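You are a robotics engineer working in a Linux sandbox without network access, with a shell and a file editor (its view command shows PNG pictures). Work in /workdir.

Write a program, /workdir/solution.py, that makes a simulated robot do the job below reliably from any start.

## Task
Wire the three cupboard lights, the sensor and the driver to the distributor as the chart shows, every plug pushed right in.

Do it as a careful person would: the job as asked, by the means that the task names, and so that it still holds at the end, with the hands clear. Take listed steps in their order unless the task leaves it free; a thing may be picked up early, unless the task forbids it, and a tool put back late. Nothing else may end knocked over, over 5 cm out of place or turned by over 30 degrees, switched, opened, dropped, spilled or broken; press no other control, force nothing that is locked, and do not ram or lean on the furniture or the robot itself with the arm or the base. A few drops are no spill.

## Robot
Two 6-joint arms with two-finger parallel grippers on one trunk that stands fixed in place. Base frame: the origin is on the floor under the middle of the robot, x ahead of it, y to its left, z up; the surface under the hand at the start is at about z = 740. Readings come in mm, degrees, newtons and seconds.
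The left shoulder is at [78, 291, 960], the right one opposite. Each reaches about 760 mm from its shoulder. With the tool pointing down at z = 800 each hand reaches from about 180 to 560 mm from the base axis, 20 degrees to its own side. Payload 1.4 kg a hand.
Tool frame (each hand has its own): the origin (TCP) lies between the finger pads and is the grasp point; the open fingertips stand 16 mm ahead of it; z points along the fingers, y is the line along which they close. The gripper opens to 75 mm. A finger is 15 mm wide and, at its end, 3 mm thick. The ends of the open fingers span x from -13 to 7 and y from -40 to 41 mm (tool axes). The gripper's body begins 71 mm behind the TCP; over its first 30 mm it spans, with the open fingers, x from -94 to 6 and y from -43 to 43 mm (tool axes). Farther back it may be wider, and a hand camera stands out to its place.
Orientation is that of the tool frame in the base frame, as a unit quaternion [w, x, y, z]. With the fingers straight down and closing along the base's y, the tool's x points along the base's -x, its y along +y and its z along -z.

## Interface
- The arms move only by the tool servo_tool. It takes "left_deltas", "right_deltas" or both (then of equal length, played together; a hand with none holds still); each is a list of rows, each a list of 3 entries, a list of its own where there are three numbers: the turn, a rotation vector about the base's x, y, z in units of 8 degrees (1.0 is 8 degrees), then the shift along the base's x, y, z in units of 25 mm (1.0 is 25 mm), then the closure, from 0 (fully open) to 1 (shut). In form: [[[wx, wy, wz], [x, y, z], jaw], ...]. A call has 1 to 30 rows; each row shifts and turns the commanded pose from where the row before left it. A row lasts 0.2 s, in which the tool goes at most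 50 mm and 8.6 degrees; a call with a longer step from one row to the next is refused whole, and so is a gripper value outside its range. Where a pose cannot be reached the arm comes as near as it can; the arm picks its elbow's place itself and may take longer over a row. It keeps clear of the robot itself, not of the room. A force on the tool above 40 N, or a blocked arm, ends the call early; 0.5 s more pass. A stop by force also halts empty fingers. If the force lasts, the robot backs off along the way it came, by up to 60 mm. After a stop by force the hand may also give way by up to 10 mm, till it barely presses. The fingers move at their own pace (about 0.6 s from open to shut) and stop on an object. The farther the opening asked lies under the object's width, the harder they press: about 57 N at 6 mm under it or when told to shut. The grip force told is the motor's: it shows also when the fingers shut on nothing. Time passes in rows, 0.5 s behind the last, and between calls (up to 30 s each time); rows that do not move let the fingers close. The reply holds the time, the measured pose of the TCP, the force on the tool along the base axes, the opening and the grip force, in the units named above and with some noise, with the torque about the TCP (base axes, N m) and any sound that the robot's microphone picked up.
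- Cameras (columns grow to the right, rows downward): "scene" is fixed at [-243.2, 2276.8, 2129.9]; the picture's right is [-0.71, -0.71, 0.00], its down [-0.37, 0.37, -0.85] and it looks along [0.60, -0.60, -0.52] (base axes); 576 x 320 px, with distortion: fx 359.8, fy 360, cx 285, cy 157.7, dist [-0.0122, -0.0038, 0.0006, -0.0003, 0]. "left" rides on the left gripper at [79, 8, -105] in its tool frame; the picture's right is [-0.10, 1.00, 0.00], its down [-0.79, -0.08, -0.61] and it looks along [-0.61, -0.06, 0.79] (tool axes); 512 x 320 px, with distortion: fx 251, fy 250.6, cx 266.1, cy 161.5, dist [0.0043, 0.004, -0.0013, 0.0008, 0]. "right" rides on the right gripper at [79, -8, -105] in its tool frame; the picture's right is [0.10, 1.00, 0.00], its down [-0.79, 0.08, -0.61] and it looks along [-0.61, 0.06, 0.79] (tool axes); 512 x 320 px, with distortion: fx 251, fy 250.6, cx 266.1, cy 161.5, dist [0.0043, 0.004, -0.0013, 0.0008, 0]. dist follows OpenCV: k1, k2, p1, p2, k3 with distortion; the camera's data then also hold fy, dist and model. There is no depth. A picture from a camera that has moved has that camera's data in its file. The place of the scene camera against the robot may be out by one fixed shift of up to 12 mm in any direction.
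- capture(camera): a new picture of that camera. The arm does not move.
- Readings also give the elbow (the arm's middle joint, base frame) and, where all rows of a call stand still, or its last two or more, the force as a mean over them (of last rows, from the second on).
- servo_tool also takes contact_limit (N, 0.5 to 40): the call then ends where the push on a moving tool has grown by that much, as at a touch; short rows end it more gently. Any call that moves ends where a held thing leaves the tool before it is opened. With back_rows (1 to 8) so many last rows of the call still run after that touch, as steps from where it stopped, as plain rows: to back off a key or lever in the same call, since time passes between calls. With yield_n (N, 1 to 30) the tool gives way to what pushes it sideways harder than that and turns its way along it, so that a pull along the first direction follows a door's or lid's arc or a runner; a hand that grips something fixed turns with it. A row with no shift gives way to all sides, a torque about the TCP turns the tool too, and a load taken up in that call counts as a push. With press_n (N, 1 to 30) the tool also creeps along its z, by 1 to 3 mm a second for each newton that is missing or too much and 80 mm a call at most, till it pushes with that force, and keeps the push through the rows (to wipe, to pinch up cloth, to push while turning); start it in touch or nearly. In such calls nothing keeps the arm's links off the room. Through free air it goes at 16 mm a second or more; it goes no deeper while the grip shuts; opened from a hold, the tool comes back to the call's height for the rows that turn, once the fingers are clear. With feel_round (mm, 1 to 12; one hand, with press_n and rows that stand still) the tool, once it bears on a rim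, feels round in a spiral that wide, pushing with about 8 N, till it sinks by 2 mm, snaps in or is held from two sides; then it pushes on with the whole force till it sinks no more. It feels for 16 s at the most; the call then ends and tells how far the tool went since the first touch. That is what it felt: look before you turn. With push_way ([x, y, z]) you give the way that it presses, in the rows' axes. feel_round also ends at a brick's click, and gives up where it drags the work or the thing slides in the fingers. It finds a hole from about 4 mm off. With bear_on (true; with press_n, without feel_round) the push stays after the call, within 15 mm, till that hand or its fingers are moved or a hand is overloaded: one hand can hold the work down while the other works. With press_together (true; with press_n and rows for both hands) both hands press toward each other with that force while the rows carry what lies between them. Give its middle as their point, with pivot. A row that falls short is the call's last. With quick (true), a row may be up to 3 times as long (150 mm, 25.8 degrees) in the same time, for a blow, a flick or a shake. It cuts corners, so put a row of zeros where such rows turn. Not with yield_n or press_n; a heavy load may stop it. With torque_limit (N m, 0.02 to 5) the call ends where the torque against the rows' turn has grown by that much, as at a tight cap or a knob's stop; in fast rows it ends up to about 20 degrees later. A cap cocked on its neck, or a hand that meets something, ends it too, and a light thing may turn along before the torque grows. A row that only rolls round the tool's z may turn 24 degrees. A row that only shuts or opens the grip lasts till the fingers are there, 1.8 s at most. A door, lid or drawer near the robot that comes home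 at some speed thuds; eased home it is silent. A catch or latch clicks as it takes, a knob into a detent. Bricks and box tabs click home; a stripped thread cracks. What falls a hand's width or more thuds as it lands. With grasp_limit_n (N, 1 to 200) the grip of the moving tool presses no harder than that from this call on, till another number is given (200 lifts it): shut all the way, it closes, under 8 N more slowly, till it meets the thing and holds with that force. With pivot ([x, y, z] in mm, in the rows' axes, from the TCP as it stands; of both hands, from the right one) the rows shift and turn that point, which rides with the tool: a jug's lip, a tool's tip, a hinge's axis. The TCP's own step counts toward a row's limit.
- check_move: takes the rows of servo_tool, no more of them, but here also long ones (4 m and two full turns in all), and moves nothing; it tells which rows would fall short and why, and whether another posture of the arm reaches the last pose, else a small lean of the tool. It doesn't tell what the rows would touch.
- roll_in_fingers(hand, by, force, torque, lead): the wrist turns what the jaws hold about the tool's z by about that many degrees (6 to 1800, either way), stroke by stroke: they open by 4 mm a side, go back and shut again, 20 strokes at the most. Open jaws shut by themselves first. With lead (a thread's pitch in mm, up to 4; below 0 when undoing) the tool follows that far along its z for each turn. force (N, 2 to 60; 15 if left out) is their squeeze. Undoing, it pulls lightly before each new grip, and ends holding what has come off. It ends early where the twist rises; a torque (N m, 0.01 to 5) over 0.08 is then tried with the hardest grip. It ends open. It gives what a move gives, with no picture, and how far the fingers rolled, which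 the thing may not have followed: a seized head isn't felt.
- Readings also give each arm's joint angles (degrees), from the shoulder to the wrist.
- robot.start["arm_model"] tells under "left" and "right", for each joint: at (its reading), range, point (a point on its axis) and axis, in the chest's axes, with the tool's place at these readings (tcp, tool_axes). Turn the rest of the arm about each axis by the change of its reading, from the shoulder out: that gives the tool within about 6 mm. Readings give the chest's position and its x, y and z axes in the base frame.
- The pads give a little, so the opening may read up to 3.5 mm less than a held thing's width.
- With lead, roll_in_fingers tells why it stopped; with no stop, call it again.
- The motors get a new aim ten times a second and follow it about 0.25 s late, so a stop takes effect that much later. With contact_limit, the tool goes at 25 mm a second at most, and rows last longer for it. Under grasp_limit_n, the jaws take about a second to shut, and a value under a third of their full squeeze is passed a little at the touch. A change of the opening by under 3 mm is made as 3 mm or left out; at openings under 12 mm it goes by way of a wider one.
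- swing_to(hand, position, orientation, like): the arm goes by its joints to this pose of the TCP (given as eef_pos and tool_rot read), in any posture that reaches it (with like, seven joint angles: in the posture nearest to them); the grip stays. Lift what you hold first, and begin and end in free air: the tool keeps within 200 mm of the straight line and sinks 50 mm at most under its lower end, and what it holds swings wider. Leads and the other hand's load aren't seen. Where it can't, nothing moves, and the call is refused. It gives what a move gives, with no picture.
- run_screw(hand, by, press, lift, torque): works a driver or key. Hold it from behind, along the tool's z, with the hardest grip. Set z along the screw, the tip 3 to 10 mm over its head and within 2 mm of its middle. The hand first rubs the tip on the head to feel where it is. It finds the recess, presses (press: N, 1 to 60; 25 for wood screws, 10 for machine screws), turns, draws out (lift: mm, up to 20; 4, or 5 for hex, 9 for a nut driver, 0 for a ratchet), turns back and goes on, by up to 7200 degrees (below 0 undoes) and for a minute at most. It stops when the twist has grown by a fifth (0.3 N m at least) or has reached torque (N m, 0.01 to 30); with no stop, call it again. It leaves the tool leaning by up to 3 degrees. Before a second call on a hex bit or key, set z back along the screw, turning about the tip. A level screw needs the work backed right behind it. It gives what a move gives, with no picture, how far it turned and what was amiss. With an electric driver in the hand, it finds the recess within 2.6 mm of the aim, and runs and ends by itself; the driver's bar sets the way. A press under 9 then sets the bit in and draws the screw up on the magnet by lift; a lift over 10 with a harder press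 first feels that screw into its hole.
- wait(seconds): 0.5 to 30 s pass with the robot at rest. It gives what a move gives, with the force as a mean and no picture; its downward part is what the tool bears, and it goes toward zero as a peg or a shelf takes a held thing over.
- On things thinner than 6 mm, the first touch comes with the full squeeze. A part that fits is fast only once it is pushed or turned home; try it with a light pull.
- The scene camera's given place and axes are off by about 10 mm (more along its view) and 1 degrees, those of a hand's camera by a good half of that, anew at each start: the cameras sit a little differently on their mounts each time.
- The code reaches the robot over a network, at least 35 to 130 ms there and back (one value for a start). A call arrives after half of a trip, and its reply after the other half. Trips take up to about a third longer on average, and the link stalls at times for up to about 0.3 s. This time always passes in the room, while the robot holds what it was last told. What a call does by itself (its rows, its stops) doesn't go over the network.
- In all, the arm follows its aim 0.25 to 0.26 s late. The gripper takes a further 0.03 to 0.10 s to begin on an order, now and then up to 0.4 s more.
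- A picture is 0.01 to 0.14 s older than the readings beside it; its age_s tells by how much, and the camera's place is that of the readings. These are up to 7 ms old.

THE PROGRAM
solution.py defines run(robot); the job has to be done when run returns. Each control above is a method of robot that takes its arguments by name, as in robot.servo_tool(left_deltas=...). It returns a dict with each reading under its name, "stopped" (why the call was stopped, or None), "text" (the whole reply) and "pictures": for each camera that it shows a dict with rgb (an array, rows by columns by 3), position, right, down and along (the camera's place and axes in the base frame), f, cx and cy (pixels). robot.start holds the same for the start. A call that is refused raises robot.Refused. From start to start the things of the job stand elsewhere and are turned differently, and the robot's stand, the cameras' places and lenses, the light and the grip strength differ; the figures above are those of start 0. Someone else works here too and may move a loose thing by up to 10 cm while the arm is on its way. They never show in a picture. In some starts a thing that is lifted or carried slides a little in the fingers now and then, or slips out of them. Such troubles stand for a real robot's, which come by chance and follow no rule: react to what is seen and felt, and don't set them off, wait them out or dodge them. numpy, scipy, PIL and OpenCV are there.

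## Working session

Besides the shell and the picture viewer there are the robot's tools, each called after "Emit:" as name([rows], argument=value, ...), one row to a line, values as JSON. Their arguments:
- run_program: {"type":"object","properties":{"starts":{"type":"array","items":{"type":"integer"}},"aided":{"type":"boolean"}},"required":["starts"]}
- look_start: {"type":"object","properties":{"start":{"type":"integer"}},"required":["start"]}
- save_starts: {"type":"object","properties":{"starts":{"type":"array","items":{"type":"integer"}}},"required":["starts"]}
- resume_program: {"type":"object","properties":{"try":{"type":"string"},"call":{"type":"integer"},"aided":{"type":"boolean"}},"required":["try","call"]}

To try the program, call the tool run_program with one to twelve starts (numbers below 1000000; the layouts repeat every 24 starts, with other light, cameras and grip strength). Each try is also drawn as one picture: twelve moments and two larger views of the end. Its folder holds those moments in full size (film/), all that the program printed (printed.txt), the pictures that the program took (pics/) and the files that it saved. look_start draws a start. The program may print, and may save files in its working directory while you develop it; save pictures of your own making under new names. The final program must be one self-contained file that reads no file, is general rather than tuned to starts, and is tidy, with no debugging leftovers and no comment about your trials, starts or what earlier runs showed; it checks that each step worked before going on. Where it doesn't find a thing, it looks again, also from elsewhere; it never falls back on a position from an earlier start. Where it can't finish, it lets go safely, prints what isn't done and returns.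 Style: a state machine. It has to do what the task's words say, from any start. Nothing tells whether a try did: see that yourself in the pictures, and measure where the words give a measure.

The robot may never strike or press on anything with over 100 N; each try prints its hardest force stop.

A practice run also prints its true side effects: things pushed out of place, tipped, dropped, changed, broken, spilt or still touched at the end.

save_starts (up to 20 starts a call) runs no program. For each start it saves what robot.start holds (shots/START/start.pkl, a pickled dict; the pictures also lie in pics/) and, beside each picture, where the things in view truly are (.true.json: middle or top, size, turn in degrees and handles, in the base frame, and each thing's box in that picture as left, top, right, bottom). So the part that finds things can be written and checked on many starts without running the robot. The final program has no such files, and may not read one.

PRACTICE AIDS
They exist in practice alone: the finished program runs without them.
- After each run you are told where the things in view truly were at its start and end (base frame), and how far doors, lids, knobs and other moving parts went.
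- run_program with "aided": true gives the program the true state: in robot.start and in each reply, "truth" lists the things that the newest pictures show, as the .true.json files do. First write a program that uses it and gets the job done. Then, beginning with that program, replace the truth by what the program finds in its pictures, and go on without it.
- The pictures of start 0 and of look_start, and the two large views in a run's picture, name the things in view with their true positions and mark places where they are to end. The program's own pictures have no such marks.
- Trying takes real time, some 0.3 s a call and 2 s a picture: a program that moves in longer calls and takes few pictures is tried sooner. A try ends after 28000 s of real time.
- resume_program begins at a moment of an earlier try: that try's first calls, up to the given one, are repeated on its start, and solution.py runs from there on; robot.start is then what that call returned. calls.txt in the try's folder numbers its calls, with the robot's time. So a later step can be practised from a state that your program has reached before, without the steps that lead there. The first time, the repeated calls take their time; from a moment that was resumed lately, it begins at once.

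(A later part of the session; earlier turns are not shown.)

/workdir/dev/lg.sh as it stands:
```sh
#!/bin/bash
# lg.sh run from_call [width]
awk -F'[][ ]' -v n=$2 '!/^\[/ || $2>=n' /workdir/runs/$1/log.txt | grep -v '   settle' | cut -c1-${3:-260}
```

Emit:
run_program(starts=[24,29,33,26])

```text
start 24: the program ran to its end; ended at 2168 s after 1498 calls; force stops 1, the hardest at 40 N; side effects: none; picture: runs/016_start24/film.png
truly, at the start (base frame, mm): white lead middle [280.0, 91.0, 742.0]; white plug middle [305.0, 326.0, 746.0], turned -90.0 degrees; white plug middle [257.0, -144.0, 746.0], turned 74.0 degrees; white lead middle [370.0, 23.0, 742.0]; white plug middle [360.0, 259.0, 746.0], turned -43.0 degrees; white plug middle [378.0, -213.0, 746.0], turned 49.0 degrees; white lead middle [387.0, 132.0, 742.0]; white plug middle [361.0, 367.0, 746.0], turned -106.0 degrees; white plug middle [412.0, -103.0, 746.0], turned 77.0 degrees; black lead middle [470.0, 166.0, 743.0]; black plug middle [469.0, 319.0, 746.0], turned -112.0 degrees; black plug middle [469.0, 12.0, 746.0], turned 101.0 degrees; red lead middle [401.0, -192.0, 747.0]; red plug middle [294.0, -222.0, 746.0], turned -170.0 degrees; wiring chart middle [725.0, 297.0, 872.0], turned -95.0 degrees; manifold leaflet middle [709.0, -160.0, 873.0], turned 90.0 degrees
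truly, at the end (base frame, mm): white lead middle [358.0, 131.0, 753.0]; white plug middle [468.0, 76.0, 771.0], turned -74.0 degrees; white lead middle [371.0, -65.0, 750.0]; white plug middle [402.0, -17.0, 753.0], turned 150.0 degrees; white plug middle [468.0, -195.0, 771.0], turned -79.0 degrees; white lead middle [373.0, 165.0, 751.0]; white plug middle [468.0, 12.0, 771.0], turned -5.0 degrees; black lead middle [392.0, 114.0, 766.0]; black plug middle [470.0, 167.0, 771.0], turned 62.0 degrees; black plug middle [470.0, 108.0, 771.0], turned -9.0 degrees; red lead middle [401.0, -192.0, 747.0]; red plug middle [294.0, -222.0, 746.0], turned -170.0 degrees; blue rag middle [38.0, -629.0, 843.0], its own corners [[142.0, -509.0, 843.0], [-75.0, -523.0, 844.0], [-63.0, -742.0, 843.0], [155.0, -729.0, 844.0]], 100% lying open
Could not plug it in: the plug does not go home.
Could not plug it in: the plug does not go home.
Could not plug it in: the plug does not go home.
Could not plug it in: the plug does not go home.
Could not plug it in: the plug does not go home.
Could not plug it in: the plug does not go home.
Could not plug it in: the plug does not go home.
Not done: these plugs are not in: white, red.

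start 29: the program ran to its end; ended at 2244 s after 1511 calls; force stops 1, the hardest at 40 N; side effects: none; picture: runs/016_start29/film.png
truly, at the start (base frame, mm): white lead middle [291.0, 101.0, 742.0]; white plug middle [311.0, 336.0, 746.0], turned -89.0 degrees; white plug middle [273.0, -135.0, 746.0], turned 75.0 degrees; white lead middle [394.0, 172.0, 742.0]; white plug middle [449.0, 402.0, 746.0], turned -106.0 degrees; white plug middle [338.0, -58.0, 746.0], turned 60.0 degrees; white lead middle [401.0, 44.0, 743.0]; white plug middle [391.0, 279.0, 746.0], turned -111.0 degrees; white plug middle [398.0, -192.0, 746.0], turned 66.0 degrees; black lead middle [445.0, 134.0, 743.0]; black plug middle [442.0, 288.0, 746.0], turned -112.0 degrees; black plug middle [446.0, -19.0, 746.0], turned 100.0 degrees; red lead middle [422.0, -201.0, 747.0]; red plug middle [330.0, -245.0, 746.0], turned 33.0 degrees; wiring chart middle [718.0, 300.0, 872.0], turned -83.0 degrees; manifold leaflet middle [709.0, -160.0, 873.0], turned 90.0 degrees
truly, at the end (base frame, mm): white lead middle [351.0, 141.0, 752.0]; white plug middle [468.0, 75.0, 771.0], turned -64.0 degrees; white lead middle [390.0, 151.0, 756.0]; white plug middle [468.0, 325.0, 771.0], turned -57.0 degrees; white plug middle [468.0, 12.0, 771.0], turned -38.0 degrees; white lead middle [395.0, -44.0, 757.0]; white plug middle [394.0, -14.0, 751.0], turned 39.0 degrees; white plug middle [468.0, -195.0, 771.0], turned -74.0 degrees; black lead middle [387.0, 133.0, 756.0]; black plug middle [470.0, 167.0, 771.0], turned 66.0 degrees; black plug middle [470.0, 108.0, 771.0], turned -48.0 degrees; red lead middle [422.0, -200.0, 747.0]; red plug middle [330.0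, -245.0, 746.0], turned 102.0 degrees; blue rag middle [38.0, -629.0, 843.0], its own corners [[142.0, -509.0, 843.0], [-75.0, -523.0, 844.0], [-63.0, -742.0, 843.0], [155.0, -729.0, 844.0]], 100% lying open
Could not plug it in: the plug does not go home.
Could not plug it in: the plug does not go home.
Could not plug it in: the plug does not go home.
Could not plug it in: the plug does not go home.
Could not plug it in: the plug does not go home.
Could not plug it in: the plug does not go home.
Could not plug it in: the plug does not go home.
Not done: these plugs are not in: white, red.

start 33: the program ran to its end; ended at 1721 s after 1100 calls; force stops 1, the hardest at 40 N; side effects: none; picture: runs/016_start33/film.png
truly, at the start (base frame, mm): white lead middle [303.0, 129.0, 743.0]; white plug middle [294.0, 365.0, 746.0], turned -39.0 degrees; white plug middle [335.0, -104.0, 747.0], turned 103.0 degrees; white lead middle [413.0, 152.0, 742.0]; white plug middle [470.0, 381.0, 746.0], turned -117.0 degrees; white plug middle [358.0, -77.0, 746.0], turned 53.0 degrees; white lead middle [322.0, -29.0, 742.0]; white plug middle [372.0, 202.0, 746.0], turned 166.0 degrees; white plug middle [272.0, -260.0, 746.0], turned -126.0 degrees; black lead middle [451.0, 92.0, 743.0]; black plug middle [448.0, 246.0, 746.0], turned -126.0 degrees; black plug middle [454.0, -62.0, 746.0], turned 104.0 degrees; red lead middle [421.0, -237.0, 747.0]; red plug middle [333.0, -242.0, 746.0], turned 52.0 degrees; wiring chart middle [711.0, 233.0, 872.0], turned -89.0 degrees
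truly, at the end (base frame, mm): white lead middle [431.0, 88.0, 770.0]; white plug middle [467.0, 274.0, 771.0], turned -56.0 degrees; white plug middle [468.0, -38.0, 771.0], turned -15.0 degrees; white lead middle [431.0, 111.0, 757.0]; white plug middle [468.0, 191.0, 771.0], turned -173.0 degrees; white plug middle [468.0, 25.0, 771.0], turned 91.0 degrees; white lead middle [398.0, -101.0, 755.0]; white plug middle [397.0, -67.0, 747.0], turned 56.0 degrees; white plug middle [467.0, -245.0, 771.0], turned -35.0 degrees; black lead middle [386.0, 86.0, 757.0]; black plug middle [469.0, 117.0, 771.0], turned 6.0 degrees; black plug middle [470.0, 58.0, 771.0], turned -67.0 degrees; red lead middle [420.0, -236.0, 747.0]; red plug middle [333.0, -242.0, 746.0], turned 39.0 degrees; blue rag middle [38.0, -679.0, 843.0], its own corners [[142.0, -559.0, 843.0], [-75.0, -573.0, 844.0], [-63.0, -792.0, 843.0], [155.0, -779.0, 844.0]], 100% lying open
Could not plug it in: the plug does not go home.
Could not let go and get clear: the left hand cannot reach [366.0, -249.0, 785.0].
Could not plug it in: the left arm was stopped: stopped in row 18 (left hand): the arm was blocked; the commanded pose is now the measured one.
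Could not look closely at the plug: the white plug is not where it was.
Could not look closely at the plug: the white plug is not where it was.
Could not plug it in: the plug does not go home.
Could not plug it in: the plug does not go home.
Not done: these plugs are not in: white, red.

start 26: the program ran to its end; ended at 1679 s after 1179 calls; force stops 5, the hardest at 43 N; side effects: none; picture: runs/016_start26/film.png
truly, at the start (base frame, mm): white lead middle [349.0, 94.0, 742.0]; white plug middle [393.0, 324.0, 746.0], turned -95.0 degrees; white plug middle [307.0, -138.0, 746.0], turned 74.0 degrees; white lead middle [364.0, 30.0, 743.0]; white plug middle [342.0, 264.0, 746.0], turned -79.0 degrees; white plug middle [360.0, -204.0, 746.0], turned 56.0 degrees; white lead middle [416.0, 101.0, 742.0]; white plug middle [458.0, 333.0, 746.0], turned -138.0 degrees; white plug middle [373.0, -132.0, 746.0], turned 86.0 degrees; black lead middle [441.0, 27.0, 744.0]; black plug middle [390.0, 170.0, 747.0], turned -65.0 degrees; black plug middle [471.0, -124.0, 746.0], turned -180.0 degrees; red lead middle [434.0, -286.0, 747.0]; red plug middle [350.0, -299.0, 746.0], turned 65.0 degrees; manifold leaflet middle [709.0, -260.0, 873.0], turned 90.0 degrees
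truly, at the end (base frame, mm): white lead middle [368.0, 22.0, 753.0]; white plug middle [468.0, 141.0, 771.0], turned 27.0 degrees; white plug middle [468.0, -24.0, 771.0], turned 22.0 degrees; white lead middle [370.0, -161.0, 756.0]; white plug middle [468.0, -120.0, 770.0], turned -20.0 degrees; white plug middle [468.0, -295.0, 771.0], turned 6.0 degrees; white lead middle [372.0, 68.0, 752.0]; white plug middle [467.0, 225.0, 771.0], turned -20.0 degrees; white plug middle [468.0, -88.0, 771.0], turned -22.0 degrees; black lead middle [387.0, 32.0, 756.0]; black plug middle [470.0, 67.0, 771.0], turned -40.0 degrees; black plug middle [470.0, 8.0, 771.0], turned 90.0 degrees; red lead middle [405.0, -190.0, 758.0]; red plug middle [468.0, -152.0, 771.0], turned -177.0 degrees; blue rag middle [38.0, -729.0, 843.0], its own corners [[142.0, -609.0, 843.0], [-75.0, -623.0, 844.0], [-63.0, -842.0, 843.0], [155.0, -829.0, 844.0]], 100% lying open
Could not pick up the plug: the fingers did not close on the plug alone.
Could not pick up the plug: the fingers did not close on the plug alone.
Could not plug it in: the plug does not go home.
Could not plug it in: the plug does not go home.
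Could not plug it in: the plug does not go home.
Done: all nine plugs are in.
```

```bash
cd /workdir; for r in 24 29 33 26; do echo "== $r"; grep -h 'plan \|snap\|TROUBLE\|stopped' runs/016_start$r/log.txt | awk '{ if ($3=="plan") {last=$0} else { if (last!="") print last; last=""; print } }' | cut -c1-170 | head -42; done
```

```text
== 24
[152 240s] plan black [-82.66 280.17] 71 to 139.0 left cost 0.2 z [ 0.5   0.   -0.87] rev False wedge False roll 0 goal None
[179 280s]   push 13.0 [3.7  1.38 1.24] [-18.9   1.1   4.6] snap
[202 314s] plan black [-141.87  -44.32] -60 to 80.0 left cost 0.1 z [ 0.5   0.   -0.87] rev False wedge False roll 0 goal None
[229 352s]   push 11.0 [ 2.95  2.77 -0.87] [-14.5   1.7   0.8] snap
[252 385s] plan white [-121.07  341.11] 96 to 297.0 left cost 0.3 z [ 0.5   0.   -0.87] rev False wedge False roll 0 goal None
[276 423s]   stopped: stopped in row 4 (left hand): the arm was blocked; the commanded pose is now the measured one
[276 423s]   push 13.0 [ 4.3   0.97 -0.49] [ 0.6 -0.4 -4.1] snap
[299 456s] plan white [-79.1  -87.93] -78 to -16.0 left cost 0.1 z [ 0.5   0.   -0.87] rev False wedge False roll 0 goal None
[324 492s]   push 13.0 [2.53 3.78 0.47] [-16.8   3.5   1. ] snap
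[347 525s] plan white [-176.35  300.74] 84 to 213.0 left cost 0.3 z [ 0.5   0.   -0.87] rev False wedge False roll 0 goal None
[363 553s]   push 9.0 [ 1.72  1.49 -0.96] [-11.2   0.1  -0.2] snap
[386 587s] plan white [-222.96 -154.53] -95 to 48.0 left cost 0.1 z [ 0.5   0.   -0.87] rev False wedge False roll 0 goal None
[440 659s]   push 13.0 [-0.04  2.4  -0.03] [-22.2   4.7   3.8] snap
[462 690s] plan white [-103.49 -242.5 ] -90 to -223.0 right cost 1.5 z [ 0.37  0.   -0.93] rev False wedge False roll 0 goal None
[488 731s]   push 18.0 [ 0.18 -1.81  0.67] [-18.1  -1.9   3.1] snap
[512 766s] plan white [-118.43  167.51] -100 to -48.0 left cost 0.2 z [ 0.5   0.   -0.87] rev False wedge False roll 0 goal None
[628 934s]   stopped: stopped in row 2 (left hand): the force on the tool passed its limit at 40 N (the readings are from after the 
[629 935s] TROUBLE INSERT the plug does not go home
[671 1006s] plan white [-95.46 -54.6 ] 124 to -48.0 right cost 0.2 z [ 0.5   0.   -0.87] rev False wedge False roll 0 goal None
[776 1153s] TROUBLE INSERT the plug does not go home
[803 1194s] plan white [-83.99 -47.47] -6 to -48.0 right cost 0.1 z [ 0.5   0.   -0.87] rev False wedge False roll 0 goal None
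[910 1332s] TROUBLE INSERT the plug does not go home
[938 1380s] plan white [-81.98 -46.81] -13 to -48.0 left cost 0.1 z [ 0.5   0.   -0.87] rev False wedge False roll 0 goal None
[1058 1545s] TROUBLE INSERT the plug does not go home
[1085 1588s] plan white [-81.41 -45.38] -12 to -48.0 left cost 0.1 z [ 0.5   0.   -0.87] rev False wedge False roll 0 goal None
[1192 1733s] TROUBLE INSERT the plug does not go home
[1219 1775s] plan white [-82.68 -46.51] -12 to -48.0 left cost 0.1 z [ 0.5   0.   -0.87] rev False wedge False roll 0 goal None
[1349 1951s] TROUBLE INSERT the plug does not go home
[1376 1993s] plan white [-81.17 -44.66] -12 to -48.0 left cost 0.1 z [ 0.5   0.   -0.87] rev False wedge False roll 0 goal None
[1490 2151s] TROUBLE INSERT the plug does not go home
== 29
[151 232s] plan black [-78.99 278.01] 86 to 139.0 left cost 1.6 z [ 0.37  0.   -0.93] rev False wedge False roll 0 goal None
[171 266s]   push 13.0 [-0.7  -0.01  1.21] [-20.4   3.3   1.7] snap
[194 300s] plan black [-105.42  -64.79] -64 to 80.0 left cost 0.1 z [ 0.5   0.   -0.87] rev False wedge False roll 0 goal None
[213 330s]   push 13.0 [2.95 0.03 0.07] [-17.    2.9   1.6] snap
[236 363s] plan white [-34.62 375.54] 78 to 297.0 left cost 0.2 z [ 0.5   0.   -0.87] rev False wedge False roll 0 goal None
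[258 398s]   push 13.0 [0.46 1.15 2.02] [-19.3   0.1   3.5] snap
[281 432s] plan white [-145.53  -95.53] -104 to -16.0 left cost 0.1 z [ 0.5   0.   -0.87] rev False wedge False roll 0 goal None
[302 465s]   push 13.0 [ 2.79  0.54 -0.67] [-18.2   6.    2.2] snap
[325 498s] plan white [-170.5   309.94] 83 to 213.0 left cost 0.2 z [ 0.5   0.   -0.87] rev False wedge False roll 0 goal None
[344 530s]   stopped: stopped in row 5 (left hand): the arm was blocked; the commanded pose is now the measured one
[344 530s]   push 13.0 [ 2.71  1.11 -1.32] [ 1.3  0.  -3.9] snap
[367 563s] plan white [-206.99 -158.5 ] -94 to 48.0 left cost 0.1 z [ 0.5   0.   -0.87] rev False wedge False roll 0 goal None
[390 597s]   push 13.0 [ 2.02  0.67 -0.92] [-15.9   2.6  -0.1] snap
[412 628s] plan white [ -84.56 -219.98] -92 to -223.0 right cost 1.7 z [ 0.37  0.   -0.93] rev False wedge False roll 0 goal None
[482 730s]   stopped: stopped in row 6 (right hand): the arm was blocked; the commanded pose is now the measured one
[490 748s]   stopped: stopped in row 6 (right hand): the arm was blocked; the commanded pose is now the measured one
[507 778s] TROUBLE INSERT the plug does not go home
[534 820s] plan white [ -69.82 -215.72] 12 to -223.0 right cost 0.2 z [ 0.5   0.   -0.87] rev False wedge False roll 0 goal None
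[562 859s]   stopped: stopped in row 4 (right hand): the arm was blocked; the commanded pose is now the measured one
[594 899s]   push 9.0 [ 1.13 -0.94  0.89] [-12.9  -1.3   2.7] snap
[618 933s] plan white [-116.7   187.05] -114 to -48.0 left cost 0.7 z [ 0.5   0.   -0.87] rev False wedge False roll 0 goal None
[728 1089s]   stopped: stopped in row 3 (left hand): the force on the tool passed its limit at 40 N (the readings are from after the 
[729 1090s] TROUBLE INSERT the plug does not go home
[772 1162s] plan white [-124.15  -18.4 ] -64 to -48.0 left cost 0.1 z [ 0.5   0.   -0.87] rev False wedge False roll 0 goal None
[884 1319s] TROUBLE INSERT the plug does not go home
[928 1393s] plan white [-125.95  -19.38] -60 to -48.0 left cost 0.2 z [ 0.5   0.   -0.87] rev False wedge False roll 0 goal None
[1040 1548s] TROUBLE INSERT the plug does not go home
[1085 1623s] plan white [-129.7  -13.9] -64 to -48.0 left cost 0.2 z [ 0.5   0.   -0.87] rev False wedge False roll 0 goal None
[1197 1778s] TROUBLE INSERT the plug does not go home
[1239 1849s] plan white [-128.1   -19.93] -60 to -48.0 left cost 0.2 z [ 0.5   0.   -0.87] rev False wedge False roll 0 goal None
[1353 2008s] TROUBLE INSERT the plug does not go home
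[1395 2078s] plan white [-129.1   -18.47] -61 to -48.0 left cost 0.2 z [ 0.5   0.   -0.87] rev False wedge False roll 0 goal None
[1503 2228s] TROUBLE INSERT the plug does not go home
== 33
[158 246s] plan black [-78.52 288.98] 88 to 139.0 left cost 0.5 z [ 0.5   0.   -0.87] rev False wedge False roll 0 goal None
[179 281s]   push 13.0 [4.23 2.68 0.62] [-19.2   3.    3.1] snap
[202 317s] plan black [-81.41 -51.71] -52 to 80.0 left cost 0.1 z [ 0.5   0.   -0.87] rev False wedge False roll 0 goal None
[227 356s]   push 18.0 [4.33 3.42 0.26] [-20.2   1.9   3.9] snap
[250 391s] plan white [-188.52  387.02] 92 to 297.0 left cost 0.3 z [ 0.5   0.   -0.87] rev False wedge False roll 0 goal None
[276 431s]   push 11.0 [ 3.19  1.91 -0.96] [-17.6   0.1   4. ] snap
[299 466s] plan white [-147.33  -83.6 ] -76 to -16.0 left cost 0.9 z [ 0.5   0.   -0.87] rev False wedge False roll 0 goal None
[376 579s]   push 22.0 [ 1.08  1.64 -1.48] [-17.    3.4  -0.2] snap
[399 613s] plan white [-13.39 403.14] 75 to 213.0 left cost 0.2 z [ 0.5   0.   -0.87] rev False wedge False roll 0 goal None
[417 643s]   push 9.0 [3.58 1.57 0.51] [-17.1   1.8   4.9] snap
[440 679s] plan white [-138.01  -77.6 ] -131 to 48.0 left cost 0.2 z [ 0.5   0.   -0.87] rev False wedge False roll 0 goal None
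[467 723s]   push 18.0 [-0.08  3.11 -0.91] [-17.8   3.1   2.7] snap
[491 760s] plan white [-210.92 -242.18] -100 to -223.0 left cost 3.7 z [ 0.62  0.   -0.79] rev False wedge False roll -24 goal None
[601 933s] TROUBLE INSERT the plug does not go home
[602 937s] TROUBLE RECOVER the left hand cannot reach [366.0, -249.0, 785.0]
[624 968s] plan white [ -84.89 -229.83] -15 to -223.0 right cost 0.2 z [ 0.5   0.   -0.87] rev False wedge False roll 0 goal None
[663 1025s]   push 13.0 [ 4.16 -0.13 -0.74] [-27.   -2.6  11.1] snap
[687 1060s] plan white [-130.7   172.04] -102 to -48.0 left cost 0.2 z [ 0.5   0.   -0.87] rev False wedge False roll 0 goal None
[704 1097s]   stopped: stopped in row 18 (left hand): the arm was blocked; the commanded pose is now the measured one
[704 1097s] TROUBLE INSERT the left arm was stopped: stopped in row 18 (left hand): the arm was blocked; the commanded pose is now the measured one
[741 1155s] plan white [-68.73 -33.81] -134 to -48.0 left cost 0.8 z [ 0.37  0.   -0.93] rev False wedge False roll 0 goal None
[744 1165s] TROUBLE INSPECT the white plug is not where it was
[792 1255s] plan white [-71.88 -78.75] -109 to -48.0 left cost 0.2 z [ 0.5   0.   -0.87] rev False wedge False roll 0 goal None
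[795 1264s] TROUBLE INSPECT the white plug is not where it was
[815 1298s] plan white [-82.93 -44.27] 75 to -48.0 right cost 0.1 z [ 0.5   0.   -0.87] rev False wedge False roll 0 goal None
[913 1446s]   stopped: stopped in row 5 (right hand): the force on the tool passed its limit at 40 N (the readings are from after the
[937 1482s] TROUBLE INSERT the plug does not go home
[963 1522s] plan white [-106.16    2.08] -65 to -48.0 left cost 0.2 z [ 0.5   0.   -0.87] rev False wedge False roll 0 goal None
[1092 1704s] TROUBLE INSERT the plug does not go home
== 26
[86 124s] plan black [-11.37 -52.01] -82 to 80.0 right cost 3.9 z [ 0.04  0.24 -0.97] rev True wedge True roll 0.0 goal (array([-71.59, -32.7 ]), -82)
[95 136s] TROUBLE PICK the fingers did not close on the plug alone
[117 170s] plan black [ -8.86 -51.41] -86 to 80.0 right cost 7.0 z [ 0.02  0.24 -0.97] rev True wedge True roll 0.0 goal (array([-69.09, -32.1 ]), -86)
[126 182s] TROUBLE PICK the fingers did not close on the plug alone
[194 290s] plan black [-169.33  220.99] 148 to 139.0 right cost 0.4 z [ 0.5   0.   -0.87] rev False wedge False roll 0 goal None
[218 327s]   push 11.0 [ 2.8  -0.67 -0.47] [-14.8  -1.7   1.3] snap
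[241 359s] plan black [-63.07 -96.63] -70 to 80.0 left cost 0.2 z [ 0.5   0.   -0.87] rev False wedge False roll 0 goal None
[363 524s]   stopped: stopped in row 3 (left hand): the force on the tool passed its limit at 40 N (the readings are from after the 
[364 525s] TROUBLE INSERT the plug does not go home
[390 562s] plan black [-74.01  76.51] -2 to 80.0 left cost 0.1 z [ 0.5   0.   -0.87] rev False wedge False roll 0 goal None
[429 621s]   stopped: stopped in row 2 (left hand): the force on the tool passed its limit at 43 N (the readings are from after the 
[472 681s]   push 18.0 [ 1.28  0.39 -2.9 ] [-22.2   6.3   4.4] snap
[495 713s] plan white [-24.37 407.97] 80 to 297.0 left cost 0.2 z [ 0.5   0.   -0.87] rev False wedge False roll 0 goal None
[515 745s]   push 13.0 [ 3.39 -0.97  1.27] [-16.1   1.8   2.8] snap
[538 778s] plan white [-105.86  -57.29] -107 to -16.0 left cost 0.3 z [ 0.5   0.   -0.87] rev False wedge False roll 0 goal None
[580 840s]   stopped: stopped in row 4 (left hand): the arm was blocked; the commanded pose is now the measured one
[620 893s]   push 22.0 [ 1.55 -3.57 -0.79] [-16.7   3.3   1. ] snap
[643 924s] plan white [-89.63 397.1 ] 82 to 213.0 left cost 0.2 z [ 0.5   0.   -0.87] rev False wedge False roll 0 goal None
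[669 962s]   push 13.0 [ 1.03 -1.36 -0.67] [-17.7   2.6   1.3] snap
[692 994s] plan white [-176.35 -105.66] -53 to 48.0 left cost 0.2 z [ 0.5   0.   -0.87] rev False wedge False roll 0 goal None
[720 1032s]   push 13.0 [ 1.68 -1.46 -1.81] [-19.5   5.7   0.2] snap
[742 1062s] plan white [-122.02 -130.99] -90 to -223.0 right cost 1.7 z [ 0.37  0.   -0.93] rev False wedge False roll 0 goal None
[781 1122s]   stopped: stopped in row 8 (right hand): the arm was blocked; the commanded pose is now the measured one
[781 1122s]   push 18.0 [ 7.11 -0.06 -2.9 ] [-0.4  0.5 -4.7] snap
[804 1153s] plan white [-148.99  177.5 ] 92 to -48.0 right cost 0.1 z [ 0.5   0.   -0.87] rev False wedge False roll 0 goal None
[862 1234s]   stopped: stopped in row 4 (right hand): the force on the tool passed its limit at 40 N (the readings are from after the
[912 1300s]   stopped: stopped in row 8 (right hand): the arm was blocked; the commanded pose is now the measured one
[913 1301s] TROUBLE INSERT the plug does not go home
[940 1341s] plan white [-61.73 -41.74] -9 to -48.0 right cost 0.1 z [ 0.5   0.   -0.87] rev False wedge False roll 0 goal None
[961 1372s]   push 18.0 [ 1.25  0.33 -1.77] [-15.6  -1.1   1. ] snap
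[996 1426s] plan red [ -96.39 -175.15] 103 to -80.0 right cost 0.4 z [ 0.5   0.   -0.87] rev False wedge False roll 0 goal None
[1050 1500s]   stopped: stopped in row 3 (right hand): the force on the tool passed its limit at 40 N (the readings are from after the
[1069 1526s]   stopped: stopped in row 5 (right hand): the arm was blocked; the commanded pose is now the measured one
[1087 1550s]   stopped: stopped in row 4 (right hand): the arm was blocked; the commanded pose is now the measured one
[1095 1560s]   stopped: stopped in row 3 (right hand): the force on the tool passed its limit at 40 N (the readings are from after the
[1115 1586s] TROUBLE INSERT the plug does not go home
[1142 1623s] plan red [-81.28 -83.63] 22 to -80.0 right cost 0.2 z [ 0.5   0.   -0.87] rev False wedge False roll 0 goal None
[1166 1658s]   push 18.0 [ 3.07  0.68 -1.16] [-19.6  -0.7   6.4] snap
```

View /workdir/runs/016_start26/film.png

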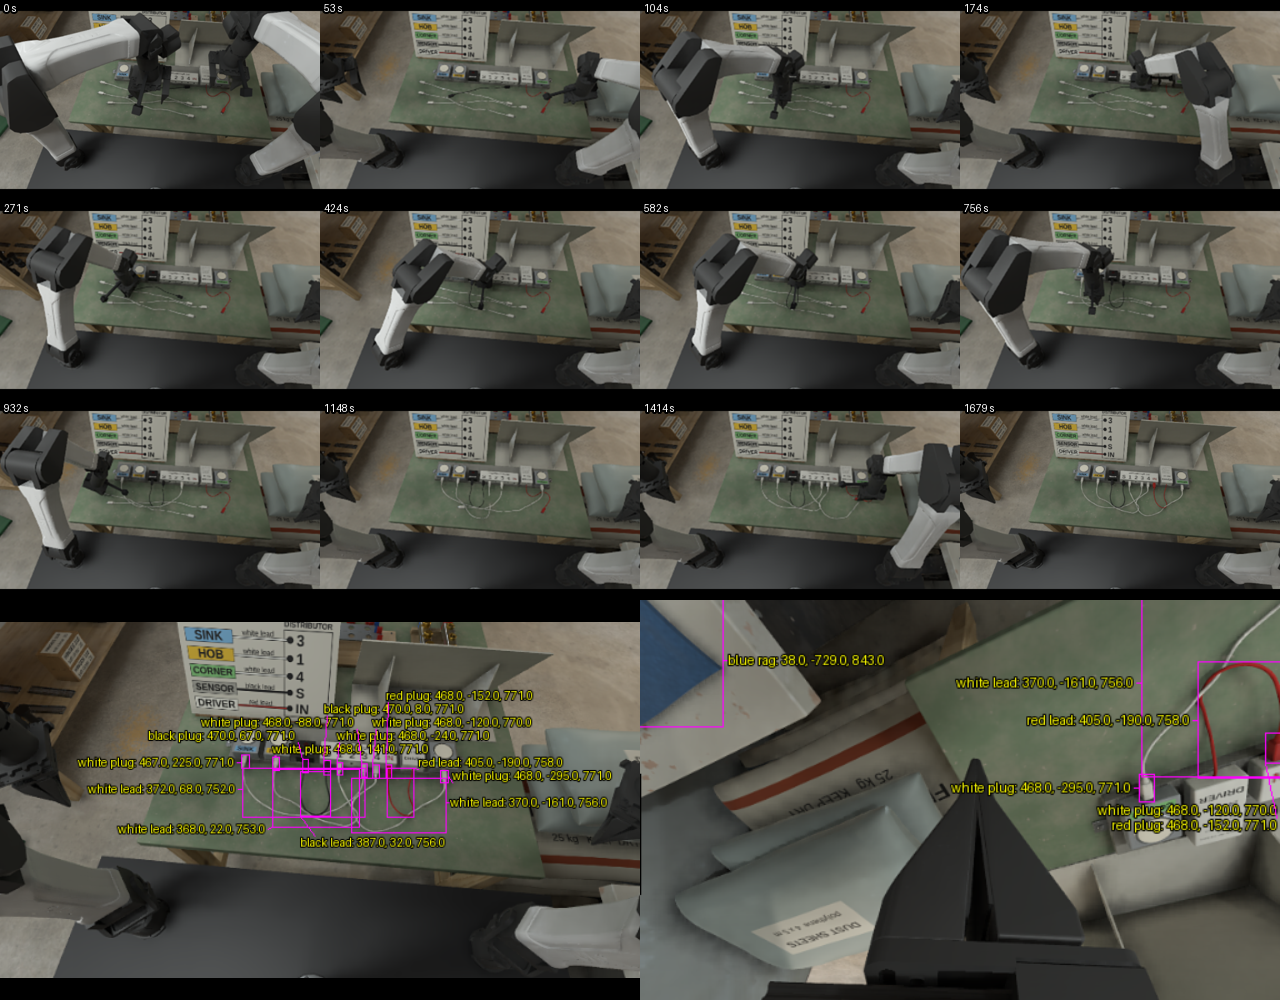

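```bash
cd /workdir; dev/lg.sh 016_start24 488 200 | grep -v '== ' | head -75
```

```text
[488 731s]   push 18.0 [ 0.18 -1.81  0.67] [-18.1  -1.9   3.1] snap
[489 733s]   eased [-0.97  0.21 -0.34] [-5.  -0.8 -1.3] 12.0
[508 756s] scan white 1 [([-117.0, 168.0], 84, 2.0)]
[508 756s] scan black 0 []
[508 756s] scan red 1 [([-188.0, -251.0], 139, 2.3)]
[508 756s] margin inf [70. 70. 70.  5. 70. 70. 70. 70. 13. 15. 70. 70. 70. 70. 70.]
[508 756s] plan white [-117.5   167.53] 84 to -48.0 right cost 0.2 z [ 0.5   0.   -0.87] rev False wedge False roll 0 goal None
[512 766s] inspect [(array([-0.09,  0.93,  0.  ]), 176.0, 2.16)]
[512 766s] plan white [-118.43  167.51] -100 to -48.0 left cost 0.2 z [ 0.5   0.   -0.87] rev False wedge False roll 0 goal None
[517 780s] down [-0.28 -1.79 -0.32] [-0.2  0.8  1.5]
[518 781s] shut [-0.58 -2.17 -0.9 ] [0.   0.27 0.03] 12.0 [-2.1 -0.1  1.9]
[522 789s] offsets [(16.0, array([ 0.7, -1. ])), (-80.0, array([ 0.1, -0.7]))]
[534 804s] probe (0.0, 0.0) False
[535 806s]   fed [15.38 -1.93 -2.95] [-6.9  3.3  3.5]
[536 808s]   push 3.0 [13.3  -2.54 -6.5 ] [-5.3 -1.2  3.2] 
[537 809s]   eased [12.12 -0.97 -7.53] [-4.3 -1.   4.1] 12.0
[548 824s] probe (0.0, 2.0) False
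[549 826s]   fed [12.44 -2.63 -6.23] [-10.4   3.6   3.3]
[550 828s]   push 3.0 [11.72 -2.65 -8.26] [-8.3 -1.2  4. ] 
[551 829s]   eased [11.08 -1.46 -9.46] [-2.9 -3.   3.5] 12.0
[562 842s] probe (0.0, -2.0) False
[563 844s]   fed [11.27 -1.14 -5.14] [-10.9   3.1   2.9]
[564 846s]   push 3.0 [10.44 -1.36 -6.09] [-9.3  0.5  4.6] 
[565 847s]   eased [ 9.55 -0.28 -8.07] [-4.6 -3.3  3.5] 12.0
[576 862s] probe (2.0, 0.0) False
[577 864s]   fed [10.36  0.28 -1.83] [-12.2   3.3   2.6]
[578 866s]   push 3.0 [10.06 -0.02 -2.49] [-11.7   1.6   2.7] 
[579 867s]   push 5.0 [ 9.6   0.42 -2.74] [-16.5   3.9   3. ] 
[580 868s]   eased [ 9.35  0.68 -3.23] [-6.  -4.4  2.6] 11.8
[591 880s] probe (-2.0, 0.0) False
[592 883s]   fed [ 8.83  3.09 -0.48] [-14.9   3.8   3.1]
[593 885s]   push 3.0 [ 8.83  2.95 -1.48] [-11.9  -1.6   5.6] 
[594 886s]   push 5.0 [ 9.1   3.34 -1.52] [-18.4   3.1   6.3] 
[595 888s]   push 7.0 [ 8.95  4.11 -1.57] [-22.5   3.6   6.5] 
[596 888s]   eased [ 8.28  2.68 -1.24] [-6.3 -5.3  3.3] 11.8
[607 903s] probe (0.0, 4.2) False
[608 905s]   fed [ 8.41  1.55 -2.1 ] [-15.4   3.7   3.4]
[609 907s]   push 3.0 [ 8.61  1.57 -3.47] [-13.6  -0.1   7.1] 
[610 908s]   push 5.0 [ 8.76  1.98 -3.64] [-17.7   2.5   7.7] 
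[611 909s]   eased [ 7.37  1.98 -4.24] [-8.7 -2.4  6.7] 11.8
[622 925s] probe (0.0, -4.0) False
[623 927s]   fed [8.54 0.78 3.08] [-18.6   6.2   8.8]
[624 929s]   push 3.0 [8.61 0.65 2.01] [-15.8   4.1  10.1] 
[625 930s]   push 5.0 [8.66 1.36 1.7 ] [-20.8   5.5  11.7] 
[626 931s]   push 7.0 [8.57 1.75 1.73] [-26.7   8.7  13.4] 
[627 933s]   push 9.0 [8.56 1.89 0.11] [-31.1  10.3  12.6] 
[628 934s]   stopped: stopped in row 2 (left hand): the force on the tool passed its limit at 40 N (the readings are from after the 
[628 934s]   push 11.0 [18.67 10.28 -1.89] [-0.3  0.3  0.8] 
[629 935s]   eased [14.61  6.23 -8.06] [ 0.7 -1.5  1.3] 12.0
[629 935s] TROUBLE INSERT the plug does not go home
[653 969s] scan white 1 [([-87.0, -36.0], 154, 2.1)]
[653 969s] scan black 0 []
[653 969s] scan red 1 [([-187.0, -251.0], 138, 2.6)]
[653 969s] margin inf [70. 70. 70.  5. 70. 70. 70. 70. 13. 15. 70. 70. 70. 70. 70.]
[653 969s] plan white [-87.42 -36.23] 154 to -48.0 left cost 3.1 z [-0.17  0.   -0.98] rev True wedge False roll 0.0 goal (array([-116.76,  -60.53]), 134)
[656 977s] inspect [(array([1.02, 1.52, 0.  ]), -1.5, 2.08)]
[656 977s] plan white [-88.99 -37.16] 152 to -48.0 left cost 2.8 z [-0.17  0.   -0.98] rev True wedge False roll 0.0 goal (array([-97.91, -61.46]), 132)
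[660 984s] down [-0.28  0.4   1.96] [ 0.6 -0.4  2.1]
[663 988s] shut [-0.52 -0.18 -0.89] [-0.23 -0.66 -0.08] 12.0 [1.  0.  2.5]
[668 996s] margin inf [70. 70. 70.  5. 70. 70. 70. 70. 13. 15. 70. 70. 70. 70. 70.]
[668 996s] plan white [-98.37 -61.38] 133 to -48.0 right cost 0.4 z [ 0.5   0.   -0.87] rev False wedge False roll 0 goal None
[671 1006s] inspect [(array([ 2.92, -6.77,  0.  ]), -8.6, 2.14)]
[671 1006s] plan white [-95.46 -54.6 ] 124 to -48.0 right cost 0.2 z [ 0.5   0.   -0.87] rev False wedge False roll 0 goal None
[676 1013s] down [-0.43  0.15  0.33] [-1.   0.4  1.9]
[677 1015s] shut [0.03 0.11 0.06] [-0.04  0.13 -0.01] 12.0 [-1.2 -0.1  2.3]
[681 1023s] offsets [(16.0, array([-0.4, -0.4]))]
[691 1035s] probe (0.0, 0.0) True
[692 1037s]   fed [ 5.85 -0.66  1.49] [-5.3 -2.5  1.7]
[693 1039s]   push 3.0 [ 4.5  -0.6   1.36] [-2.5  0.9  2.9] 
[694 1040s]   push 5.0 [ 4.35 -1.4   1.9 ] [-7.1 -2.   2.2] 
[695 1042s]   push 7.0 [ 4.41 -2.09  2.01] [-9.  -2.1  1.4] 
[696 1043s]   push 9.0 [ 3.96 -2.81  2.48] [-9.8  3.   1.1] 
[697 1045s]   push 11.0 [ 4.12 -3.54  2.5 ] [-13.5  -0.1   1.6] 
[698 1046s]   eased [ 3.89 -0.51  1.47] [-3.9 -2.8  0. ] 12.0
[709 1059s] probe (0.0, 2.0) False
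```

```bash
cd /workdir && G=0.8 python3 dev/pic.py 016_start24 1 3 505-530 640-700
```

```text
(no output)
```

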